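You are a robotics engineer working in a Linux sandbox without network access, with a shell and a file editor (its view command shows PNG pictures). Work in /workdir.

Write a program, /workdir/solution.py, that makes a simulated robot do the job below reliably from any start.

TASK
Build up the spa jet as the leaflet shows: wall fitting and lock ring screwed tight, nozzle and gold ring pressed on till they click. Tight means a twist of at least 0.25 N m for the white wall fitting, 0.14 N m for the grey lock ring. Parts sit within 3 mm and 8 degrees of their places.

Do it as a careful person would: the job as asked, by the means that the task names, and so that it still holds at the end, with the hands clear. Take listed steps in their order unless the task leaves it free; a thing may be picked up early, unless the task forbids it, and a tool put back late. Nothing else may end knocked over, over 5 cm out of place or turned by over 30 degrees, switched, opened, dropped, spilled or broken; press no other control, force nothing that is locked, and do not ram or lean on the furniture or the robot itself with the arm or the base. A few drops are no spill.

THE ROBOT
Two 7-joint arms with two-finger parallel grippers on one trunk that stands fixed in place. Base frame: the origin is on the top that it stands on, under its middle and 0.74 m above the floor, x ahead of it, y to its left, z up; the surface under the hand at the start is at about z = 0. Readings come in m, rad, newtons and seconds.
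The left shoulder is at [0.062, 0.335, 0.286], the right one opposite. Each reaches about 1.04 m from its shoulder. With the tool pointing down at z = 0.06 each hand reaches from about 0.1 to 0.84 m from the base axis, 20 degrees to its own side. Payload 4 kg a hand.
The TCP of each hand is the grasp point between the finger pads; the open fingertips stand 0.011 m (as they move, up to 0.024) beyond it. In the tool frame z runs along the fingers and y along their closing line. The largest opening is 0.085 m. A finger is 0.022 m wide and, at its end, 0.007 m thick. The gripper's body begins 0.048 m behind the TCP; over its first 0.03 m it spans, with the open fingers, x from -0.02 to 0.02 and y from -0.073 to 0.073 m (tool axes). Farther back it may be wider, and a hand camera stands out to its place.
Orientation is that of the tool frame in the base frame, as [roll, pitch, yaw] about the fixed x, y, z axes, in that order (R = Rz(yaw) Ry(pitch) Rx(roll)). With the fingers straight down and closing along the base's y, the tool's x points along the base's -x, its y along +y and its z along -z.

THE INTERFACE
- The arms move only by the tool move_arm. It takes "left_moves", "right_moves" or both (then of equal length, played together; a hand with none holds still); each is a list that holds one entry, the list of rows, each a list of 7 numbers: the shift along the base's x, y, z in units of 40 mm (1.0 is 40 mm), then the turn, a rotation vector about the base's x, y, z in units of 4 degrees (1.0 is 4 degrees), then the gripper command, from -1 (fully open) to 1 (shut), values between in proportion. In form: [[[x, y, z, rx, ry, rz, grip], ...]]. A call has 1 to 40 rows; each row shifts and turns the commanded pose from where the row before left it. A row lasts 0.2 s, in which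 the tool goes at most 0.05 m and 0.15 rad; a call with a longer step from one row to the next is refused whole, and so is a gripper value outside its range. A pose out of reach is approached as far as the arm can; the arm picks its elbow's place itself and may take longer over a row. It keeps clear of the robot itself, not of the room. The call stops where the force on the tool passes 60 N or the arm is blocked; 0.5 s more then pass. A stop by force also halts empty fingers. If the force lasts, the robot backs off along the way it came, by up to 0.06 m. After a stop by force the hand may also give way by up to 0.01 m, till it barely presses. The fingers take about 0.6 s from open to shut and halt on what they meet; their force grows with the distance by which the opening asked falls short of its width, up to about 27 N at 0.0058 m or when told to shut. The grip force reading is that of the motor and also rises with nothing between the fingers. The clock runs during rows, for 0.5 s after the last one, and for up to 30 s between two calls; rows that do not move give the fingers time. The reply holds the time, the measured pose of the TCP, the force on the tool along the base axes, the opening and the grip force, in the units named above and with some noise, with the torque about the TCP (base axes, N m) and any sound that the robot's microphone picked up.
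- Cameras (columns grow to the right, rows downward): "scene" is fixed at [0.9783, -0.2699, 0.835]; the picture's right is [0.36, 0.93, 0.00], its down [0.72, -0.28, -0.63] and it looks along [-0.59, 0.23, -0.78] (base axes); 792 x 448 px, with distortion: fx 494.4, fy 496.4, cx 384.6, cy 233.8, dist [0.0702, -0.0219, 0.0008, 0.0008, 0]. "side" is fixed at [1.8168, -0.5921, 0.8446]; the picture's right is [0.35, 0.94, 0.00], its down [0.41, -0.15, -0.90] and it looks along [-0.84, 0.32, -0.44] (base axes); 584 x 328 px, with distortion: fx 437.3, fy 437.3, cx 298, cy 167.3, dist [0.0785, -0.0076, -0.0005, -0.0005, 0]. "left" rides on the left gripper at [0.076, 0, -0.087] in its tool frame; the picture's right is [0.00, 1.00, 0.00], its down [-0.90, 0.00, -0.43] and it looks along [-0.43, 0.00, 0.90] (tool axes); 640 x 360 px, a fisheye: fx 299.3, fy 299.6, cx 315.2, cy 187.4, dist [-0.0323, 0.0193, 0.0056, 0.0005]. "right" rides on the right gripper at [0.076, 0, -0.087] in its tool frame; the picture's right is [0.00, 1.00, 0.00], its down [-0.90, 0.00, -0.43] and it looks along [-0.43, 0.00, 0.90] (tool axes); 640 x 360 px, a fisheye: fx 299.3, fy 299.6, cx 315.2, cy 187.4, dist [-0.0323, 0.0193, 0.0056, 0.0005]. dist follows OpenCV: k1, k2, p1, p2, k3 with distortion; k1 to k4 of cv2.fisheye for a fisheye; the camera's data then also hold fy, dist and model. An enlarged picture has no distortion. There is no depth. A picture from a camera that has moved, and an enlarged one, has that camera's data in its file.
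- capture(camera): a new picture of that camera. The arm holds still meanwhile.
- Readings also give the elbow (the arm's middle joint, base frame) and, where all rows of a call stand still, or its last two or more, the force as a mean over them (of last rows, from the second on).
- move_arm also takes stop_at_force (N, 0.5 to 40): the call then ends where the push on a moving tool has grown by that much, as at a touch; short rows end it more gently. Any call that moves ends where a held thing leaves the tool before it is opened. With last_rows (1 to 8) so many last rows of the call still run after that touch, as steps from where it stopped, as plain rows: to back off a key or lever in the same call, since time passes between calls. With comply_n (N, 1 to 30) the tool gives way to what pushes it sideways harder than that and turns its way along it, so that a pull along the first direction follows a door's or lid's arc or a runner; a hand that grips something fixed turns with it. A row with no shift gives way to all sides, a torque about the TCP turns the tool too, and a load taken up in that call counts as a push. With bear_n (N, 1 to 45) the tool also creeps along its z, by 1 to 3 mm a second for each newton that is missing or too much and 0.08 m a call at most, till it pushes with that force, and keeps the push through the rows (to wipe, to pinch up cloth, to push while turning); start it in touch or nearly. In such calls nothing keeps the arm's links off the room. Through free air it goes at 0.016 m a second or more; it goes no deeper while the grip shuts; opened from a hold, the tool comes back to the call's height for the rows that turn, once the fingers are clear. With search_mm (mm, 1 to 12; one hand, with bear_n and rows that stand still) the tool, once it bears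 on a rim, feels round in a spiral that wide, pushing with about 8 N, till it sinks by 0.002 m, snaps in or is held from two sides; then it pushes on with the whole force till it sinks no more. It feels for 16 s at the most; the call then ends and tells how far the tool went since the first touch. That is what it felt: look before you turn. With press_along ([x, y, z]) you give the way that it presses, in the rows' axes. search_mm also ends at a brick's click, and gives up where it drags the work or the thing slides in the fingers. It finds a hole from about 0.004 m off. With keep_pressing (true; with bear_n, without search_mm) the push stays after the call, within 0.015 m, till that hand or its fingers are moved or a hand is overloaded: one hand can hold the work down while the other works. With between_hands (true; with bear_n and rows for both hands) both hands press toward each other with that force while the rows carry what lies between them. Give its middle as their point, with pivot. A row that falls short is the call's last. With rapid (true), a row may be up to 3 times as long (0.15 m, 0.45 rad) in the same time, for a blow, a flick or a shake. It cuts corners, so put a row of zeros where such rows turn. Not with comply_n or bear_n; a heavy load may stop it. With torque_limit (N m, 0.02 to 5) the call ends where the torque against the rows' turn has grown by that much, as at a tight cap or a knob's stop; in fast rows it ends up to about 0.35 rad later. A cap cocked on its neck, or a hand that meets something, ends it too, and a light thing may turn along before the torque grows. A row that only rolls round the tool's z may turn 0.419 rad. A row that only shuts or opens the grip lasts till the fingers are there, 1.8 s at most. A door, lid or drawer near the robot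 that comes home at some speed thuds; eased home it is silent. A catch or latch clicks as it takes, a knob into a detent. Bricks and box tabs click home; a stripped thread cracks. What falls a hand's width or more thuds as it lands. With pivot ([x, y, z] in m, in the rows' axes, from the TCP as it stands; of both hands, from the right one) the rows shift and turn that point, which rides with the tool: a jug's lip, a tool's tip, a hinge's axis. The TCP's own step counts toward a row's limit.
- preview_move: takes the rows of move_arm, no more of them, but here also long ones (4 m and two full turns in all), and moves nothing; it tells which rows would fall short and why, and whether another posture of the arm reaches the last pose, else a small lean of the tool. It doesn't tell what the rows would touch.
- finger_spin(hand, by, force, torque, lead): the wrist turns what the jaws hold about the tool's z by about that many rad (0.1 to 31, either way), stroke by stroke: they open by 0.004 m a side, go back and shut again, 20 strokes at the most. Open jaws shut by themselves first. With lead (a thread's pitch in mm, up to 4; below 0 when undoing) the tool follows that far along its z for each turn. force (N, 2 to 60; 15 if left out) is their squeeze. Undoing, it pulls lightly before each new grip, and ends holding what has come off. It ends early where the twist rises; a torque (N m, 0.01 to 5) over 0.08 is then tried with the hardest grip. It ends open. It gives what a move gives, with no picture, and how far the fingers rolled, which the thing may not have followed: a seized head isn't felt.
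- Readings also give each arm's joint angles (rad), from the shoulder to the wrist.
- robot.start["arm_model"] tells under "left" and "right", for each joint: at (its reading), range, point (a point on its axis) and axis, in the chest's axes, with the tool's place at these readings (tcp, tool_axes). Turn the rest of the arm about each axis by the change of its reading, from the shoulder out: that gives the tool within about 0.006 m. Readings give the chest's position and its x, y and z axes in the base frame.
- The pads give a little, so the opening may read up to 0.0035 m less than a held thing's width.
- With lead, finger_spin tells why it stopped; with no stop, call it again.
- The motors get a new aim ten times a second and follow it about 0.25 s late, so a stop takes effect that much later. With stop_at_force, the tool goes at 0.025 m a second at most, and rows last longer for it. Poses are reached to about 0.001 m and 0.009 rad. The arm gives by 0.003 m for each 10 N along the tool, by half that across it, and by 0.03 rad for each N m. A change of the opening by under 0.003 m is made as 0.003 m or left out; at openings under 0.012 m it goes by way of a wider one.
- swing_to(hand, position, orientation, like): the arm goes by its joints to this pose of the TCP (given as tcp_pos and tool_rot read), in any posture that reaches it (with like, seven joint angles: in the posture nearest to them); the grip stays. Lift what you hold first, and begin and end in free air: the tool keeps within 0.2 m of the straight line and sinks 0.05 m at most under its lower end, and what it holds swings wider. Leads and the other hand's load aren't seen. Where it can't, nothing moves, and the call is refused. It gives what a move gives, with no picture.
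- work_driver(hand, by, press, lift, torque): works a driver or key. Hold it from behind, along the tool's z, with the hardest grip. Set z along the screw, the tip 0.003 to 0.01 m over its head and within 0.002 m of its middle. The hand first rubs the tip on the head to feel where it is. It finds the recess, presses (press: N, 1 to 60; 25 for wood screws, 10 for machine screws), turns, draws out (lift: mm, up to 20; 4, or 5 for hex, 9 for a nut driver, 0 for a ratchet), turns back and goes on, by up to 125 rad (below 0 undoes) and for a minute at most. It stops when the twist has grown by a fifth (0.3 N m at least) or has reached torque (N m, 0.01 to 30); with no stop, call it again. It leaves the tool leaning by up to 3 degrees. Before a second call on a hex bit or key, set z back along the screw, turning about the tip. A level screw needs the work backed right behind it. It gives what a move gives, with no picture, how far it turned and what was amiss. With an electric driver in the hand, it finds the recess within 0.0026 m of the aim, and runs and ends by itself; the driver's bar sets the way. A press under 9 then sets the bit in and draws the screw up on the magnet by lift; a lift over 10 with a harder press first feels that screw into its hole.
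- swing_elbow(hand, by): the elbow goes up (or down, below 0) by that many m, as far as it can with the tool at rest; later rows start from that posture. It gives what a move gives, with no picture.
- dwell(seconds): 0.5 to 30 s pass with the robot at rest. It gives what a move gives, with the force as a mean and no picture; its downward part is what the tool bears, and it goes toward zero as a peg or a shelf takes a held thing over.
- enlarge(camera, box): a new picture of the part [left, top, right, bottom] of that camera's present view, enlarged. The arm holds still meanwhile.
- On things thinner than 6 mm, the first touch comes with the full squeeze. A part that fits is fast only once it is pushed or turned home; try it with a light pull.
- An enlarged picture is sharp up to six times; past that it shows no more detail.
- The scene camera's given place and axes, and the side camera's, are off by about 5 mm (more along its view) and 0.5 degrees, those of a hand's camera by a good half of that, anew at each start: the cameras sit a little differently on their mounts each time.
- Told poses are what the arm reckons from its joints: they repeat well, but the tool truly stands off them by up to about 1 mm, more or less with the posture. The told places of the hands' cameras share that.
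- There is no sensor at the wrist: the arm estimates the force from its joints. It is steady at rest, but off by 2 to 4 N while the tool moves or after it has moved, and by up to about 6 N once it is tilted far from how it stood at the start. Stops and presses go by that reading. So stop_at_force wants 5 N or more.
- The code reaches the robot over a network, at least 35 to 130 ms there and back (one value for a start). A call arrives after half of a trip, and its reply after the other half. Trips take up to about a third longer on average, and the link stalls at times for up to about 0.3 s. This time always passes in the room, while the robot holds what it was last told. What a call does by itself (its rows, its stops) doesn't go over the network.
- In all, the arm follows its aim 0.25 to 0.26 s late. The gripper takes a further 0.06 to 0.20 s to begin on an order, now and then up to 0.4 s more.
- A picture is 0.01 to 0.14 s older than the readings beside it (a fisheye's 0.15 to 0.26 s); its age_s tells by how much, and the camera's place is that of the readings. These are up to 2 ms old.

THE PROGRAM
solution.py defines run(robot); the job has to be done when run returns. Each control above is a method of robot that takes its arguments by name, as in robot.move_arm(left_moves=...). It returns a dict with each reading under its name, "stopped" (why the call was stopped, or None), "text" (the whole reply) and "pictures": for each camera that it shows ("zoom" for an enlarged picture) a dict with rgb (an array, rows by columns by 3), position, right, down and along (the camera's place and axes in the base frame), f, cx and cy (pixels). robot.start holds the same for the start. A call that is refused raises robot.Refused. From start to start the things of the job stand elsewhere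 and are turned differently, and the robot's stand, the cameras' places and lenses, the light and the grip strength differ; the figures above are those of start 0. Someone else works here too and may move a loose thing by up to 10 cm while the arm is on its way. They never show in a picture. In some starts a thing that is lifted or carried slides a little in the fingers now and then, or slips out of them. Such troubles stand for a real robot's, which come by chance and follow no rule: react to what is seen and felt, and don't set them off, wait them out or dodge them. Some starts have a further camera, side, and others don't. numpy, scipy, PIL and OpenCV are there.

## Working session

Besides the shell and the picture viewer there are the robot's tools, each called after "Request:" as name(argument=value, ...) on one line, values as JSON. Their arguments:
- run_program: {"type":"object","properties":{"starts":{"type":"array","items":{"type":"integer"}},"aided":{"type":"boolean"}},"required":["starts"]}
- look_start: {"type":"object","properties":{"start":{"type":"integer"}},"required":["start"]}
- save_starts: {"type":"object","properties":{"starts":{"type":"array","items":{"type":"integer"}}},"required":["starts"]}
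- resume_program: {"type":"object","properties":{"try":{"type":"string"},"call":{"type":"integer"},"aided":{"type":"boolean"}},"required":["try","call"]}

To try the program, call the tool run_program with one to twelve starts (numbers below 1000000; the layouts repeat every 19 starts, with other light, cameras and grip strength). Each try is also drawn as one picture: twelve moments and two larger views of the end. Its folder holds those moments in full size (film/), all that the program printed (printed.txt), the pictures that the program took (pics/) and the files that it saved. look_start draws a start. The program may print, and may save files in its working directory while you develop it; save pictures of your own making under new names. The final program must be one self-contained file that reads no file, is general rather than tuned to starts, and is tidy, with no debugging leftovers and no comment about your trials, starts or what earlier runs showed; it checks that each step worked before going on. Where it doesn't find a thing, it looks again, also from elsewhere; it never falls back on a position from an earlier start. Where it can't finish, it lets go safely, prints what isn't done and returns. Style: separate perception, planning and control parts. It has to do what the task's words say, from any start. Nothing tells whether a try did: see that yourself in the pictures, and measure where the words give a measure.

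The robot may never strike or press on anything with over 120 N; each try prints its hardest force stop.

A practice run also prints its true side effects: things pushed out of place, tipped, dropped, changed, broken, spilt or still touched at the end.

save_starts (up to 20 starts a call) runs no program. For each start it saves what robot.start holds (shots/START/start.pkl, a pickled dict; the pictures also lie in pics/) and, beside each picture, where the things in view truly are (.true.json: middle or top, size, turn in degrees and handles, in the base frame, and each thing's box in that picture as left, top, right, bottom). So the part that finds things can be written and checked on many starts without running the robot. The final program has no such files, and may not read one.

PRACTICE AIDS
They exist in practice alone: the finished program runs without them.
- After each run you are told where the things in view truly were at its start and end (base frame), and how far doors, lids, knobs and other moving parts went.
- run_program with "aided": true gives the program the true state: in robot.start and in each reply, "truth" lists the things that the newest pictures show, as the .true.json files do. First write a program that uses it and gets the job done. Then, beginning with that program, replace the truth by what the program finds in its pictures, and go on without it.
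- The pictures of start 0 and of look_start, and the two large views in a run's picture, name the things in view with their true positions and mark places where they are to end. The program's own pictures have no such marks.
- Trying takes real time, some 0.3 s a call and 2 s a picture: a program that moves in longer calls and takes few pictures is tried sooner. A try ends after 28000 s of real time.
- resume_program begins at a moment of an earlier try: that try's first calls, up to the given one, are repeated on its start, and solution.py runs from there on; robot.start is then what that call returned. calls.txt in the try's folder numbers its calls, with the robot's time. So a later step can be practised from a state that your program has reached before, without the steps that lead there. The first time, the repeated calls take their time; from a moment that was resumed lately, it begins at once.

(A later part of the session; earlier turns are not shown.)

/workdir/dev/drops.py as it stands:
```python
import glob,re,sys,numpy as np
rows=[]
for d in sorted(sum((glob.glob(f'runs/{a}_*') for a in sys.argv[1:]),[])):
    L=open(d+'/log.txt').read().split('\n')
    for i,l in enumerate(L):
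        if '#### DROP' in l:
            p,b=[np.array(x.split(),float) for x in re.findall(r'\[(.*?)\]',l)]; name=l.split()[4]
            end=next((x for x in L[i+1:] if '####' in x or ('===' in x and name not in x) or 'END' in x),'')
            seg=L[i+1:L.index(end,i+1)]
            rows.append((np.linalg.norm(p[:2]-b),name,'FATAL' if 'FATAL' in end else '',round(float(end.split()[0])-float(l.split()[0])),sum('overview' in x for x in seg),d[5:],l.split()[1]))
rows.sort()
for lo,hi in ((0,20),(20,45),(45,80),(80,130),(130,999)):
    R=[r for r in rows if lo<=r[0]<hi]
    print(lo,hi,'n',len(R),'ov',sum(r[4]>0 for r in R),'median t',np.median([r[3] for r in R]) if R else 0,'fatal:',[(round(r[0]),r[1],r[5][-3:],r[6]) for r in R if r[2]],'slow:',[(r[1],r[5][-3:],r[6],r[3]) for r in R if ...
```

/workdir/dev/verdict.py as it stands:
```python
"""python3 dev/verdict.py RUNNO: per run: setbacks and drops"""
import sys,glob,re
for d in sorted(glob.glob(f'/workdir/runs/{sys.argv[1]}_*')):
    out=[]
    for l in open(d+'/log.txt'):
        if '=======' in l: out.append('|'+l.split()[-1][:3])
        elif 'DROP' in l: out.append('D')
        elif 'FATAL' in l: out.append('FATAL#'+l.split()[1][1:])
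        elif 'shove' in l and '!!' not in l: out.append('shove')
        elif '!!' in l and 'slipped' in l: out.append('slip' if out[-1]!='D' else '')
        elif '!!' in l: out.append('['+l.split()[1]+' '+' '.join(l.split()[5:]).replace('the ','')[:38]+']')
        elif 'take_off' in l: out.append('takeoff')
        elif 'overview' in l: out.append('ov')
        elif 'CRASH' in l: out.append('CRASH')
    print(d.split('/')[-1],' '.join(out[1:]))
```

```bash
cd /workdir; python3 dev/verdict.py 045 | cut -c1-900; python3 dev/drops.py 045; grep -h "take_off" runs/045_*/log.txt | cut -c1-140
```

```text
045_start311 |noz |gas D  |gas |fit D  |fit ov [#226 right arm fell short] |fit [#227 right arm fell short] |fit ov ov ov [#422 fitting is not to be found] FATAL#422
045_start312 |noz [#37 nozzle has been moved] |noz D  |noz takeoff [#114 fingers met something beside nozzle] |noz takeoff [#124 fingers met something beside nozzle] |noz takeoff [#134 fingers met something beside nozzle] |noz takeoff [#144 fingers met something beside nozzle] |noz takeoff [#154 fingers met something beside nozzle] |noz takeoff [#164 fingers met something beside nozzle] |noz takeoff [#174 fingers met something beside nozzle] |noz takeoff [#184 fingers met something beside nozzle] |noz takeoff [#194 fingers met something beside nozzle] |noz takeoff [#204 fingers met something beside nozzle] FATAL#206
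045_start313 |noz |gas D  |gas ov ov ov [#357 gasket is not to be found] FATAL#357
045_start314 |noz [#47 nozzle has been moved] |noz [#61 right arm fell short] |noz |gas D  |gas [#180 gasket does not sit in its place] |gas ov ov ov [#434 gasket is not to be found] FATAL#434
045_start315 |noz |gas D  |gas |fit D  |fit [#208 fitting has not come tight] |fit [#262 fitting has not come tight] |fit [#316 fitting has not come tight] |fit [#368 fitting has not come tight] |fit [#420 fitting has not come tight] |fit [#474 fitting has not come tight] |fit [#527 fitting has not come tight] |fit [#573 fitting has not come tight] |fit [#624 fitting has not come tight] |fit [#678 fitting has not come tight] |fit [#732 fitting has not come tight] FATAL#734
045_start316 |noz [#77 there is no safe route] |noz |gas D  |gas ov ov ov [#355 gasket is not to be found] FATAL#355
0 20 n 8 ov 4 median t 590.5 fatal: [(5, 'fitting', '315', '#159'), (7, 'fitting', '311', '#163'), (8, 'gasket', '316', '#140'), (9, 'gasket', '314', '#141'), (14, 'gasket', '313', '#117'), (16, 'nozzle', '312', '#104')] slow: []
20 45 n 0 ov 0 median t 0 fatal: [] slow: []
45 80 n 0 ov 0 median t 0 fatal: [] slow: []
80 130 n 0 ov 0 median t 0 fatal: [] slow: []
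130 999 n 0 ov 0 median t 0 fatal: [] slow: []
 202.1 #110 take_off nozzle foot[287.3 -84.9 72.1] tilt88.1 err[-0.0 -0.3 0.7] ttilt89
 217.3 #120 take_off nozzle foot[288.3 -82.4 77.9] tilt92.2 err[0.8 2.2 5.2] ttilt89
 232.7 #130 take_off nozzle foot[287.8 -84.0 74.0] tilt89.9 err[0.1 0.6 2.1] ttilt89
 248.0 #140 take_off nozzle foot[288.3 -82.7 76.8] tilt91.6 err[0.7 2.0 4.3] ttilt89
 262.9 #150 take_off nozzle foot[287.9 -84.2 73.5] tilt90.0 err[0.2 0.5 1.5] ttilt89
 277.5 #160 take_off nozzle foot[287.8 -84.1 73.5] tilt90.0 err[0.1 0.6 1.5] ttilt89
 292.7 #170 take_off nozzle foot[288.3 -82.6 77.3] tilt91.9 err[0.8 2.0 4.8] ttilt89
 307.7 #180 take_off nozzle foot[287.7 -84.1 73.5] tilt90.1 err[0.1 0.6 1.4] ttilt89
 322.8 #190 take_off nozzle foot[288.0 -84.4 73.4] tilt89.8 err[0.3 0.3 1.5] ttilt89
 337.8 #200 take_off nozzle foot[288.2 -82.6 77.1] tilt91.9 err[0.7 2.0 4.5] ttilt89
```

```bash
cd /workdir; ls; wc -l src/*; ls runs | tail -8; tail -30 runs/045_start314/log.txt
```

```text
__pycache__
build.sh
dev
mont.py
pics
runs
sh.py
shots
solution.py
src
start0
v
    97 src/a_base.py
   268 src/b_models.py
   558 src/c_perception.py
   467 src/d_planning.py
   269 src/e_control.py
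   595 src/f_job.py
  2254 total
044_start303
044_start304
045_start311
045_start312
045_start313
045_start314
045_start315
045_start316
 880.9 #416    measure g64/148 gasket foot[322.8 -155.5 12.0] tilt0.0 err[-21.2 4.5 -72.5] ttilt19 q0.27
 880.9 #416    measure g64/149 gasket foot[335.2 -164.6 -0.1] tilt0.0 err[-8.8 -4.6 -84.6] ttilt19 q0.25
 880.9 #416    measure g64/150 gasket foot[376.7 -154.3 75.5] tilt75.3 err[30.3 5.6 -10.8] ttilt19 q0.49
 891.4 #417   hover left [332.5 -199.9] 0.075 yaw-0 lean0
 891.4 #419    measure g65/151 gasket foot[342.7 -190.6 11.9] tilt0.0 err[-1.3 -30.6 -72.6] ttilt19 q0.28
 891.4 #419    measure g65/152 gasket foot[346.7 -188.0 -0.0] tilt0.0 err[2.7 -28.0 -84.5] ttilt19 q0.29
 891.4 #419    measure g65/153 gasket foot[327.3 -188.3 65.1] tilt59.7 err[-14.5 -28.3 -20.6] ttilt19 q0.53
 901.5 #420   hover left [332.5 -199.9] 0.075 yaw-180 lean-0
 901.5 #422    measure g66/154 gasket foot[344.6 -193.7 12.0] tilt0.0 err[0.6 -33.7 -72.5] ttilt19 q0.26
 901.5 #422    measure g66/155 gasket foot[316.6 -202.5 0.1] tilt0.0 err[-27.4 -42.5 -84.4] ttilt19 q0.22
 901.5 #422    measure g66/156 gasket foot[361.4 -178.9 72.5] tilt73.5 err[15.0 -18.9 -13.8] ttilt19 q0.47
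 911.4 #423   hover left [332.5 -199.9] 0.075 yaw0 lean0
 911.4 #425    measure g67/157 gasket foot[342.6 -190.8 11.8] tilt0.0 err[-1.4 -30.8 -72.7] ttilt19 q0.29
 911.4 #425    measure g67/158 gasket foot[345.5 -188.0 -0.1] tilt0.0 err[1.5 -28.0 -84.6] ttilt19 q0.29
 911.4 #425    measure g67/159 gasket foot[326.4 -188.3 66.8] tilt58.7 err[-15.4 -28.2 -18.9] ttilt19 q0.51
 919.5 #426   hover left [384.5 -147.9] 0.075 yaw120 lean-0
 919.5 #428    measure g68/160 gasket foot[387.2 -153.5 12.1] tilt0.0 err[43.2 6.5 -72.4] ttilt19 q0.21
 919.5 #428    measure g68/161 gasket foot[383.7 -151.0 0.0] tilt0.0 err[39.7 9.0 -84.5] ttilt19 q0.22
 919.5 #428    measure g68/162 gasket foot[381.7 -157.0 55.8] tilt74.4 err[35.3 3.0 -30.5] ttilt19 q0.79
 927.4 #429   hover left [384.5 -147.9] 0.075 yaw-120 lean-0
 927.4 #431    measure g69/163 gasket foot[387.0 -146.3 12.0] tilt0.0 err[43.0 13.7 -72.5] ttilt19 q0.22
 927.4 #431    measure g69/164 gasket foot[383.8 -150.1 -0.0] tilt0.0 err[39.8 9.9 -84.5] ttilt19 q0.23
 927.4 #431    measure g69/165 gasket foot[381.2 -127.9 56.3] tilt74.9 err[34.8 32.1 -30.0] ttilt19 q0.75
 932.6 #432   hover left [384.5 -147.9] 0.075 yaw-120 lean-0
 932.6 #434    measure g70/166 gasket foot[386.8 -149.1 12.0] tilt0.0 err[42.8 10.9 -72.5] ttilt19 q0.23
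 932.6 #434    measure g70/167 gasket foot[384.2 -149.9 -0.1] tilt0.0 err[40.2 10.1 -84.6] ttilt19 q0.23
 932.6 #434    measure g70/168 gasket foot[377.4 -130.3 41.9] tilt74.8 err[31.0 29.7 -44.4] ttilt19 q0.72
 932.6 #434   !! locate Lost the gasket is not to be found
 932.6 #434 #### FATAL the gasket is not to be found
 940.8 #435 END
```

```bash
cd /workdir; cat src/f_job.py
```

```text
# ======================================================================================
# The job
# ======================================================================================

GOOD_FIT, FAIR_FIT, POOR_FIT = 0.68, 0.6, 0.5


class Finder:
    """Finds the things on the table and measures where the loose parts lie."""

    def __init__(self, bench):
        self.bench, self.scene = bench, bench.scene
        self.surveys, self.leads, self.body_pictures = 0, {}, []

    def read_start_pictures(self):
        pictures = self.bench.robot.start["pictures"]
        views = [self.bench.view(pictures[arm.hand], arm) for arm in self.bench.arms] + [self.bench.view(pictures["scene"])]
        self.find_surroundings(views)

    def find_surroundings(self, views):
        scene = self.scene
        scene.table = find_table(views)
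        if scene.table is None:
            raise Trouble("the table is not to be seen")
        leaflet = find_leaflet(views, scene.table)
        if leaflet is not None:
            scene.leaflet, scene.wall = leaflet, wall_behind(leaflet, scene.table)

    def overview(self):
        """Pictures of the whole table from both hands; each time from other places."""
        views, variant = [], self.surveys % 3
        self.surveys += 1
        for arm in sorted(self.bench.arms, key=lambda arm: arm.parked):
            side = 1 if arm.hand == "left" else -1
            for ahead, lean in ((0.24, -20), (0.48, 5)):
                offsets = lattice([0, 0.04, -0.04], [0, -0.06, -0.14], [0, 0.3, -0.3])
                goals = [[pose_at([ahead + x + 0.07 * variant, side * (0.14 + y - 0.1 * (variant == 1)), 0.48],
                                  side * (yaw + 0.4 * variant), lean * DEG, CAMERA_IN_TOOL)] for x, y, yaw in offsets]
                try:
                    self.bench.go([arm], goals, FULL_OPENING, penalties=np.abs(offsets) @ [6, 5, 1])
                    views.append(self.bench.capture(arm))
                except OutOfReach:
                    pass
        return views + [self.bench.capture()] if variant or len(views) < 4 else views

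    def survey(self):
        """Finds the fixtures and all the parts."""
        scene, views = self.scene, self.overview()
        self.find_surroundings(views)
        if scene.leaflet is not None:
            hide_leaflet(views, scene.leaflet)
        starts = in_the_open(scene, 0.008)
        scene.body, scene.block = find_body(views, starts), find_block(views, starts)
        if scene.body is None:
            raise Trouble("the jet body is not to be seen")
        self.note_parts(views, PARTS)

    def note_parts(self, views, names):
        for name in names:
            self.scene.things.pop(name, None)
        for name in sorted(names, key=("seat", "nozzle", "gold", "gasket", "fitting", "lock", "eyeball").index):
            self.leads[name] = sight(views, self.scene, name, on_table(self.scene.table, 0.004))
            if self.leads[name]:
                note_sighting(views, self.scene, name, self.leads[name].pop(0))

    def calibrate(self, arm):
        """Learns the hand camera's mount, and where this arm has the body's axis, from all round the flange."""
        side, sightings = (1 if arm.hand == "left" else -1), []
        for yaw, distance in ((20, 0.075), (110, 0.04), (200, 0.075), (280, 0.04)):
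            flange = np.array([*self.scene.body[:2], FLANGE_HEIGHT])
            goals = [[pose_at(flange, side * (yaw + offset) * DEG, 0, [0, 0, distance])] for offset in (0, -20, 20, -40, 40)]
            try:
                self.bench.go([arm], goals, FULL_OPENING, penalties=np.array([0, 0.5, 0.5, 1, 1]))
            except OutOfReach:
                continue
            picture = arm.enlarged(flange, 0.046)
            guesses = [Thing("body", flange + (offset * MM - FLANGE_HEIGHT) * UP) for offset in range(-12, 13, 2)]
            gauge = Gauge(View(picture), arm.jaws)
            body, quality = gauge.measure(gauge.search(guesses, 0.018, 8), lambda _: freedoms(shifts=(5, 5, 5)))
            if quality > 0.65:
                sightings.append((picture, body.at(FLANGE_HEIGHT)))
                self.body_pictures.append((arm, arm.pose, self.bench.picture(arm.hand)))
        if len(sightings) < 2:
            raise Trouble(f"the {arm.hand} hand can't measure the jet body")
        arm.mount, axis = fit_mount(sightings)
        arm.body_axis, self.scene.body[:2] = np.append(axis, 0.0), axis

    def get_bearings(self):
        """Surveys the table and calibrates the hands. An arm that fails at this twice is left out of the work."""
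        self.survey()
        for arm in 2 * sorted(self.bench.arms, key=lambda arm: arm.parked):
            if arm.body_axis is None:
                with contextlib.suppress(Trouble):
                    self.calibrate(arm)
        if not self.bench.calibrated:
            raise Trouble("the jet body is not where it seemed to be")

    def hover(self, place, distance, earlier_yaws):
        """Takes a hand over a place. It looks from a new side, and not across the body."""
        leans, yaws = lattice(LEANS, YAWS[::2]).T
        goals = [[pose_at([*place[:2], max(place[2], 0.025)], yaw, lean, [0, 0, distance])] for lean, yaw in zip(leans, yaws)]
        cameras = np.array([goal[0][:3] + tool_axes(*goal[0][3:]) @ CAMERA_IN_TOOL for goal in goals])
        sight_lines = np.linspace([[*place[:2], 0.015]] * len(goals), cameras, 12)
        blocked = self.scene.room_to_body(np.insert(sight_lines, 3, 0.015, axis=2)).min(0)
        penalties = 4 * np.abs(leans) + 100 * np.maximum(-blocked, 0) + sum(np.cos(yaws - yaw) for yaw in earlier_yaws)
        return self.bench.go(self.bench.calibrated, goals, FULL_OPENING, penalties=penalties)[0]

    def measure(self, arm, view, name, place):
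        """Measures a part at a place that the hand is over, and checks its colour in the view. Gives the part or None."""
        point, radius = np.array([*place[:2], max(place[2], 0.015)]), SHAPES[name].radius
        gauge = arm.gauge(point, radius + 0.03)
        levels = self.scene.levels_near(place, radius + 0.02)
        fits = [gauge.measure(gauge.search(resting_guesses(name, place, level), 0.014), resting_freedoms) for level in levels]

        def credible(thing):
            return self.scene.allows(thing) and has_its_colour(view, thing)

        fits = [fit for fit in fits if self.scene.room_to_body(fit[0].balls).min() > 0.01 or credible(fit[0])]
        thing, quality = max(fits, key=lambda fit: fit[1], default=(None, 0.0))
        if quality < 0.8:
            other = gauge.measure(gauge.search(askew_guesses(name, point, gauge.view.eye), 0.018, 10), askew_freedoms)
            if other[1] > max(quality + 0.12, 0.75) and credible(other[0]):
                thing, quality = other
        return thing if quality > GOOD_FIT else None

    def inspect(self, name, place):
        """Looks closely at a place, and follows the part if it shows nearby. Gives the part or None."""
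        distance, yaws = 0.075, []
        for _ in range(5):
            arm = self.hover(place, distance, yaws)
            view = self.bench.capture(arm)
            follow_moved_parts(view, self.scene, name)
            seen = sight([view], self.scene, name, around(place, 0.13))
            seen = [spot for spot in seen if np.linalg.norm(spot[:2] - place[:2]) < 0.02] + seen
            shift = np.linalg.norm(seen[0][:2] - place[:2]) if seen else 0.0
            if seen:
                place = seen[0]
                note_sighting([view], self.scene, name, place)
            if distance > 0.1 and not seen:
                break
            if distance > 0.1 or shift > 0.025:
                distance = 0.075
                continue
            thing = self.measure(arm, view, name, place)
            if thing is not None or len(yaws) == 2:
                return thing
            distance, yaws = 0.075 if seen else 0.18, yaws + [arm.pose[3]]
        return None

    def search_table(self, name):
        """Inspects the places where a part was last seen. Gives the part or None."""
        known = [self.scene.things[name].middle] if name in self.scene.things else []
        for place in known + self.leads.pop(name, []):
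            with contextlib.suppress(OutOfReach):
                thing = self.inspect(name, place)
                if thing is not None:
                    return thing
        return None

    def search_round_body(self, name):
        """Looks for a part among the pipes, where colours tell little, by what has changed. Gives the part or None."""
        pairs = []
        for arm, pose, picture in self.body_pictures[::-1]:
            with contextlib.suppress(OutOfReach):
                self.bench.go([arm], [[pose]], FULL_OPENING)
                pairs.append((self.bench.view(picture, arm), self.bench.capture(arm)))
        for place in find_newcomers(pairs, self.scene, name) if pairs else []:
            yaws = []
            with contextlib.suppress(OutOfReach):
                while len(yaws) < 3:
                    arm = self.hover(place, 0.075, yaws)
                    thing = self.measure(arm, self.bench.capture(arm), name, place)
                    if thing is not None:
                        return thing
                    yaws.append(arm.pose[3])
        return None

    def locate(self, name):
        """Measures where a loose part lies. If it isn't where it was, the table is searched again."""
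        for search in range(4):
            if search:
                self.note_parts(self.overview(), [part for part in PARTS if part not in self.scene.stack])
            thing = self.search_table(name) or (self.search_round_body(name) if search % 2 else None)
            if thing is not None:
                self.scene.things[name] = thing
                return thing
        raise Lost(f"the {name} is not to be found")


class Handler:
    """Picks up the parts, first bringing them upright and within easy reach if need be."""

    def __init__(self, bench, finder):
        self.bench, self.finder, self.scene = bench, finder, bench.scene
        self.failed_at = []

    def fetch(self, name):
        """Gives an arm that holds the part upright, from straight above. One that resists twice is shoved first."""
        for _ in range(6):
            thing = self.finder.locate(name)
            if sum(np.linalg.norm(place - thing.middle) < 0.004 for place in self.failed_at) >= 2:
                self.failed_at.clear()
                self.shove(thing)
                continue
            try:
                arm, grasp = self.pick(thing)
            except Trouble:
                self.failed_at.append(thing.middle)
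                raise
            if grasp.next_tilt is None:
                return arm
            self.set_down(arm, grasp.next_tilt)
        raise Trouble(f"the {name} won't stand upright within reach")

    def shove(self, thing):
        """Slides a part into the open with the closed fingertips."""
        strokes, penalties = shoves(self.scene, thing)
        arm, (above, begin, end), _ = self.bench.go(self.bench.calibrated, strokes, 0.0, ignore=[thing.name], penalties=penalties)
        if not arm.move(begin, speed=0.025, settle=0, stop_at_force=6):
            arm.move(end, speed=0.02, settle=0, stop_at_force=10)
        self.scene.things[thing.name] = thing.shifted(0.85 * (arm.position - begin[:3]) * [1, 1, 0])
        arm.move(shifted(arm.pose, (above[2] - arm.position[2]) * UP), speed=0.06)

    def reach_for(self, thing):
        """Takes a hand over a part, for the most useful grasp in reach. Gives the arm and the grasp."""
        ignore = [thing.name] + [name for name, (_, box) in self.scene.supports.items() if thing.bottom > box[2] - 0.003]
        for grasps in useful_grasps(thing), fetching_grasps(thing), spanning_grasps(thing):
            if grasps:
                with contextlib.suppress(OutOfReach):
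                    arm, _, choice = self.bench.go(
                        self.bench.calibrated, [approach(grasp, thing) for grasp in grasps], grasps[0].opening,
                        ignore=ignore, penalties=np.array([grasp.penalty for grasp in grasps]))
                    return arm, grasps[choice]
        raise OutOfReach(f"the fingers can't get at the {thing.name}")

    def gauge_on(self, arm, thing):
        return arm.gauge(thing.middle, thing.spread + 0.012, self.scene.on_body(thing.name, arm.body_axis)[1])

    def confirm(self, arm, thing):
        """Measures a part again just before it is gripped."""
        gauge = self.gauge_on(arm, thing)
        guesses = [guess for guess in [thing, *gauge.search([thing], 0.005)] if np.linalg.norm(guess.foot - thing.foot) < 0.005]
        seen, quality = gauge.measure(guesses, resting_freedoms)
        if quality < FAIR_FIT:
            raise Trouble(f"the {thing.name} has been moved")
        return seen

    def pick(self, thing):
        """Lifts a part off the table. Gives the arm and the grasp."""
        arm, grasp = self.reach_for(thing)
        self.lift(arm, thing, grasp)
        del self.scene.things[thing.name]
        return arm, grasp

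    def take_off(self, arm, thing):
        """Lifts a part off the body, from straight above, and sets it down on the table."""
        grasps = spanning_grasps(thing) if thing.name == "gasket" else fetching_grasps(thing)
        grasps = [grasp for grasp in grasps if grasp.pose[4] == 0]
        opening, clear = grasps[0].opening, max(self.scene.stack_top, thing.top) + 0.012
        goals = [[tips_at([*grasp.pose[:2], clear], grasp.pose[3], opening)] for grasp in grasps]
        self.lift(arm, thing, grasps[self.bench.go([arm], goals, opening)[2]])
        self.set_down(arm, thing.resting_tilt)

    def lift(self, arm, thing, grasp):
        """Takes a part that the hand is over, and rises with it."""
        above, seen = arm.pose, self.confirm(arm, thing)
        try:
            self.come_down(arm, seen, shifted(grasp.pose, (seen.middle - thing.middle) * [1, 1, 0]), grasp.width)
            self.grip(arm, self.confirm(arm, seen), grasp.width)
        except Trouble:
            arm.release(grasp.opening)
            arm.move(above, speed=0.06)
            raise
        arm.move(shifted(arm.pose, 0.012 * UP), shifted(above, 0.004 * UP), speed=0.06)

    def come_down(self, arm, thing, pose, width):
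        """Lowers the open jaws round a part, to a pose or till they touch. The thin gasket's floor is felt for."""
        touched = arm.move(shifted(pose, 0.003 * UP), speed=0.025, settle=0, stop_at_force=8)
        if touched and arm.tip_height > thing.top - 0.004:
            raise Trouble(f"the fingers met something beside the {thing.name}")
        if not touched and thing.name == "gasket":
            arm.move_exactly(shifted(pose, 0.003 * UP), 0.6 * MM)
            touched = arm.feel_down(0.004)
        elif not touched:
            arm.move_exactly(pose, 0.5 * MM)
        if touched:
            arm.move(shifted(arm.pose, (fingertip_reach(width) - fingertip_reach(arm.opening) + 0.2 * MM) * UP))
< truncated lines 290-315 >
...  if quality < 0.75 * arm.held_quality:
            guesses = [between_pads(guess, arm.jaws) for guess in gauge.search(guesses, 0.006, 6)]
            other = gauge.measure(guesses, lambda _: held_freedoms(thing.name, axes, 3, 2, 5))
            seen, quality = other if other[1] > quality + 0.05 else (seen, quality)
        if quality < POOR_FIT:
            return None
        arm.held, arm.held_quality = arm.in_tool(seen), quality
        return seen

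    def set_down(self, arm, tilt):
        """Sets the held part down on a free spot, with the given tilt."""
        choices, penalties = set_down_choices(self.bench.planner, arm.held, tilt)
        goals = [[shifted(set_down_pose(arm.held, *choice, tilt), height * UP) for height in (0.03, 0.005)] for choice in choices]
        choice = choices[self.bench.go([arm], goals, penalties=penalties)[2]]
        thing = arm.in_base(arm.held)
        if self.measure_held(arm, arm.gauge(thing.middle, thing.spread + 0.015)):
            arm.move(shifted(set_down_pose(arm.held, *choice, tilt), 0.01 * UP), speed=0.06)
        self.let_go_below(arm)

    def let_go_below(self, arm):
        """Lowers the held part till it touches or the hand can go no lower, opens the jaws and draws back."""
        body_room = room_above_table(np.array([ball for ball in hand_balls(arm.opening) if ball[3] > 0.01]), arm.pose[None])
        arm.feel_down(min(arm.in_base(arm.held).bottom + 0.009, body_room[0] + 0.003))
        thing = self.scene.things[arm.held.name] = arm.in_base(arm.held)
        arm.release(max(opening_for(thing.name), arm.opening + 0.01))
        clear = backed_off(arm.pose, 0.012)
        arm.move(clear, shifted(clear, (thing.top - thing.bottom + 0.005) * UP), speed=0.08)

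    def free_hand(self, arm):
        """Puts down what a hand still holds after a failed step, and notes where a part has slipped out."""
        if arm.held is not None:
            with contextlib.suppress(Trouble):
                arm.move(arm.pose, settle=3)
                self.set_down(arm, arm.in_base(arm.held).resting_tilt)
        if arm.held is not None:
            with contextlib.suppress(Trouble):
                self.let_go_below(arm)
        if arm.dropped is not None:
            thing, arm.dropped = arm.dropped, None
            if np.linalg.norm(thing.middle[:2] - self.scene.body[:2]) > 0.07:
                self.scene.things[thing.name] = resting(thing.name, thing.middle)


# For each part: the height of its foot below which it has gone in, and the part on the body
# that shows best past it while it is held over the body.
ENTRIES = {"nozzle": 0.0635, "gasket": 0.0895, "fitting": 0.0855, "seat": 0.104, "eyeball": 0.1045, "lock": 0.1072,
           "gold": 0.123}
MARKS = {"nozzle": "body", "gasket": "body", "fitting": "body", "seat": "fitting", "eyeball": "seat", "lock": "seat",
         "gold": "lock"}
TWISTS = {"fitting": 0.34, "lock": 0.2}
THREAD_PITCH = 3.0
# The parts that snap in, and the opening at which the fingertips stand on their tops.
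SNAP_FITS = {"nozzle": 0.0, "gold": 0.036}
CENTRING_HEIGHTS = {"nozzle": 0.088, "gasket": 0.082, "eyeball": 0.1355}
TRIES = 12


class Builder:
    """Puts the parts on the body one after the other, and checks each."""

    def __init__(self, robot):
        self.bench = Bench(robot)
        self.scene, self.finder = self.bench.scene, Finder(self.bench)
        self.handler = Handler(self.bench, self.finder)

    def register(self, arm, gauge, name, others=()):
        """Corrects where an arm has the body's axis by how a part on the body shows in a picture."""
        mark, stack = self.scene.on_body(name, arm.body_axis)
        gauge.others = stack + list(others)
        shifts = np.vstack([np.zeros(3), lattice([-1, 1], [-1, 1], [-1.5, 1.5])])
        seen, quality = gauge.choose([mark.shifted(shift * MM) for shift in shifts], freedoms(shifts=(0.7, 0.7, 0.7)),
                                     0.03 * shifts.any(axis=1))
        if quality > FAIR_FIT:
            arm.body_axis = arm.body_axis + seen.foot - mark.foot

    def align(self, arm):
        """Measures the held part and the body in one picture, so that the arm's own errors cancel."""
        gauge = arm.gauge((arm.in_base(arm.held).middle + arm.body_axis + 0.09 * UP) / 2, 0.05)
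        thing = self.handler.measure_held(arm, gauge)
        if thing is None or abs(upright_lean(arm.held)) > 15 * DEG:
            raise Trouble(f"the {arm.held.name} has slid too far in the fingers")
        self.register(arm, gauge, MARKS[thing.name], [thing])

    def insert(self, arm):
        """Brings the held part onto the body till it has gone in and touches. Gives the part as it then stands."""
        name, top = arm.held.name, self.scene.stack_top
        home, entered = HOMES[name], ENTRIES[name]

        def foot_at(height, yaw):
            return pose_at(arm.body_axis + height * UP, yaw, upright_lean(arm.held), arm.held.foot)

        def foot_height():
            return arm.in_base(arm.held).foot[2] - arm.body_axis[2]

        self.bench.go([arm], [[foot_at(top + gap, yaw) for gap in (0.018, 0.011)] for yaw in YAWS])
        yaw = arm.pose[3]
        for _ in range(3):
            self.align(arm)
            arm.move_exactly(foot_at(top + 0.004, yaw), 0.5 * MM)
            if top > entered + 0.01 and not arm.move(foot_at(entered + 0.006, yaw), speed=0.025, settle=0, stop_at_force=6):
                arm.move_exactly(foot_at(entered + 0.005, yaw))
            arm.feel_down(foot_height() - home + 0.002, 8 if name in SNAP_FITS else 6)
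            if foot_height() < entered:
                return Thing(name, arm.body_axis + max(foot_height(), home) * UP)
            arm.move(foot_at(top + 0.018, yaw), speed=0.06, settle=2)
        raise Trouble(f"the {name} won't go in")

    def centre(self, arm, thing):
        """Closes the jaws on a part that sits askew on the body: the way that it is off, then across. They stay closed."""
        name, clear = thing.name, max(self.scene.stack_top, thing.top) + 0.012
        off = thing.at(HOLDS[name][2]) - arm.body_axis
        thing = Thing(name, np.append(arm.body_axis[:2], thing.foot[2]))
        width = 2 * thing.shape.radius if name == "gasket" else HOLDS[name][0]
        tips = arm.body_axis + CENTRING_HEIGHTS[name] * UP if name in CENTRING_HEIGHTS else thing.at(HOLDS[name][2])
        opening, closing_line = min(FULL_OPENING, width + 0.024), math.atan2(off[1], off[0])
        for _ in range(2):
            arm.release(opening)
            arm.rise_to(clear)
            self.bench.go([arm], [[tips_at(arm.body_axis + clear * UP, yaw, opening)] for yaw in YAWS],
                          penalties=6 * np.abs(np.cos(YAWS - closing_line)))
            pose = tips_at(tips, arm.pose[3], width)
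            if not arm.move(pose, speed=0.025, stop_at_force=6):
                arm.move_exactly(pose)
                arm.ease_jaws(opening, width)
                if name != "gasket":
                    arm.set_opening(0.0)
            closing_line = arm.pose[3]
        return thing

    def let_go(self, arm, thing):
        """Opens the jaws round a part on the body and rises clear of it."""
        arm.release(max(arm.opening, HOLDS[thing.name][0]) + (0.004 if thing.name == "nozzle" else 0.012))
        arm.rise_to(max(self.scene.stack_top, thing.top) + 0.012)

    def has_clicked(self):
        return any(sound in arm.sounds for arm in self.bench.arms for sound in ("snap", "click"))

    def push(self, arm, forces):
        for force in forces:
            if not self.has_clicked():
                arm.push_down(force)

    def press(self, arm, thing):
        """Presses a part home till it clicks: with the fingertips on its top, but the slim nozzle first in the jaws."""
        if thing.name == "nozzle":
            self.push(arm, (24, 32))
        if not self.has_clicked():
            self.let_go(arm, thing)
            opening = SNAP_FITS[thing.name]
            arm.set_opening(opening)
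            arm.move_exactly(tips_at(thing.at(thing.shape.height + 0.003), arm.pose[3], opening), 0.5 * MM)
            self.push(arm, (32, 40))
            arm.rise_to(thing.top + 0.003)
        if not self.has_clicked():
            raise Trouble(f"the {thing.name} has not clicked")

    def screw(self, arm, thing, back_first):
        """Turns a part on its thread till it is tight. One that may have bound is first turned back."""
        name, (width, _, tip_height) = thing.name, HOLDS[thing.name]
        arm.release(width + 0.012)
        arm.move_exactly(tips_at(thing.at(tip_height), arm.pose[3], width))
        home = arm.position[2] + at_home(name, arm.body_axis).foot[2] - thing.foot[2]
        if back_first:
            arm.call("finger_spin", hand=arm.hand, by=-8.0, force=30, lead=-THREAD_PITCH)
        for _ in range(5):
            by = np.clip((arm.position[2] - home + 0.004) / (THREAD_PITCH * MM) * 2 * math.pi, 1, 30)
            reply = arm.call("finger_spin", hand=arm.hand, by=float(by), force=15, torque=TWISTS[name], lead=THREAD_PITCH)
            if "rose to the torque" in (reply["stopped"] or ""):
                return
        raise Trouble(f"the {name} has not come tight")

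    def go_over_body(self, name, arms):
        """Takes a hand to where it sees a part on the body from close by. Gives the arm and its picture."""
        top = max(self.scene.stack_top, at_home(name).top)
        goals = [[pose_at([*self.scene.body[:2], top], yaw, 0, [0, 0, 0.055])] for yaw in YAWS]
        arm = self.bench.go(arms, goals, FULL_OPENING)[0]
        thing, others = self.scene.on_body(name, arm.body_axis)
        return arm, arm.gauge(thing.middle, 0.045, others)

    def look_on_body(self, name, arms):
        """Measures a part that is on the body. Gives the arm that looked, and the part or None."""
        arm, gauge = self.go_over_body(name, arms)
        thing = at_home(name, arm.body_axis)
        rises, lowest = np.arange(0, 13, 2), thing.middle[2] - 0.004
        guesses = [thing.shifted(rise * MM * UP) for rise in rises]
        seen, quality = gauge.choose(guesses, freedoms(shifts=(0.4, 0.4, 1.5), turns=(2, 2, 0)), 0.005 * rises)
        if quality < 0.8:
            tips = [angle * DEG * heading(direction) for angle in (8, 18) for direction in YAWS[::3]]
            guesses += [guess.turned(tip, guess.middle) for guess in guesses[::2] for tip in tips]
            other = gauge.measure(gauge.search(guesses, 0.008, 8), lambda _: freedoms(shifts=(2, 2, 2), turns=(5, 5, 0)))
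            seen, quality = other if other[1] > max(quality + 0.1, 0.78) else (seen, quality)
        if quality < 0.75 or seen.middle[2] < lowest:
            guesses = askew_guesses(name, thing.middle, gauge.view.eye, thing.bottom)
            other = gauge.measure(gauge.search(guesses, 0.018, 10), askew_freedoms)
            if other[1] > 0.8 and other[0].middle[2] > lowest and has_its_colour(self.bench.capture(arm), other[0]):
                seen, quality = other
        return arm, seen if quality > GOOD_FIT and seen.middle[2] > lowest else None

    def is_home(self, arm, thing):
        miss = thing.middle - at_home(thing.name, arm.body_axis).middle
        return math.hypot(*miss[:2]) < 0.0025 and miss[2] < 0.0028 and thing.tilt < min(6 * DEG, 0.0015 / thing.shape.radius)

    def add(self, name):
        """One try at a part. It goes on from the body if an earlier try has left the part there."""
        arm, left_there = (None, None) if name in self.scene.things else self.look_on_body(name, self.bench.calibrated)
        if left_there and (left_there.tilt > 20 * DEG or math.dist(left_there.middle[:2], arm.body_axis[:2]) > 0.01):
            self.handler.take_off(arm, left_there)
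            left_there = None
        arm = arm if left_there else self.handler.fetch(name)
        thing = self.centre(arm, left_there) if left_there else self.insert(arm)
        try:
            if name in SNAP_FITS:
                self.press(arm, thing)
            if name in TWISTS:
                self.screw(arm, thing, back_first=left_there and not self.is_home(arm, left_there))
        finally:
            self.let_go(arm, thing)
        if name not in SNAP_FITS:
            arm, thing = self.look_on_body(name, [arm])
            if thing is None or not self.is_home(arm, thing):
                raise Trouble(f"the {name} does not sit in its place")
        self.scene.stack.append(name)

    def persist(self, step, *arguments):
        """Tries a step till it works, each time with empty hands and with arms that have their range."""
        trouble = None
        for _ in range(TRIES):
            try:
                for arm in self.bench.arms:
                    if winding(arm.posture) > 0 or isinstance(trouble, OutOfReach):
                        with contextlib.suppress(OutOfReach):
                            self.bench.park(arm)
                return step(*arguments)
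            except Lost:
                raise
            except Trouble as setback:
                trouble = setback
                print(f"Setback: {trouble}")
                for arm in self.bench.arms:
                    self.handler.free_hand(arm)
        raise trouble

    def straighten_eyeball(self):
        """The eyeball swivels in its seat, so the later parts may have tipped it."""
        arm, gauge = self.go_over_body("gold", self.bench.calibrated)
        self.register(arm, gauge, "gold")
        eyeball, gauge.others = self.scene.on_body("eyeball", arm.body_axis)
        tips = np.vstack([np.zeros(3)] + [ring(angle * DEG, 0, 2 * angle) for angle in (3, 6, 9, 13, 18)])
        eyeball, quality = gauge.choose([eyeball.turned(tip, eyeball.at(BALL_HEIGHT * MM)) for tip in tips],
                                        freedoms(shifts=(0, 0, 0.5), turns=(2, 2, 0)))
        if quality > GOOD_FIT and eyeball.tilt > 5.5 * DEG:
            self.let_go(arm, self.centre(arm, eyeball))
            raise Trouble("the eyeball stood askew")

    def build(self):
        self.finder.read_start_pictures()
        self.persist(self.finder.get_bearings)
        for name in PARTS:
            for arm in self.bench.arms:
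                arm.sounds = ""
            self.persist(self.add, name)
        self.persist(self.straighten_eyeball)

    def finish(self):
        """Takes the hands clear and tells how far the job is done."""
        for arm in self.bench.arms:
            try:
                self.bench.park(arm)
            except Trouble as trouble:
                print(trouble)
        missing = [name for name in PARTS if name not in self.scene.stack]
        print("Not done: " + ", ".join(missing) if missing else "The spa jet is built up.")


def run(robot):
    builder = Builder(robot)
    try:
        builder.build()
    except Trouble as trouble:
        print(f"Giving up: {trouble}")
    builder.finish()
```

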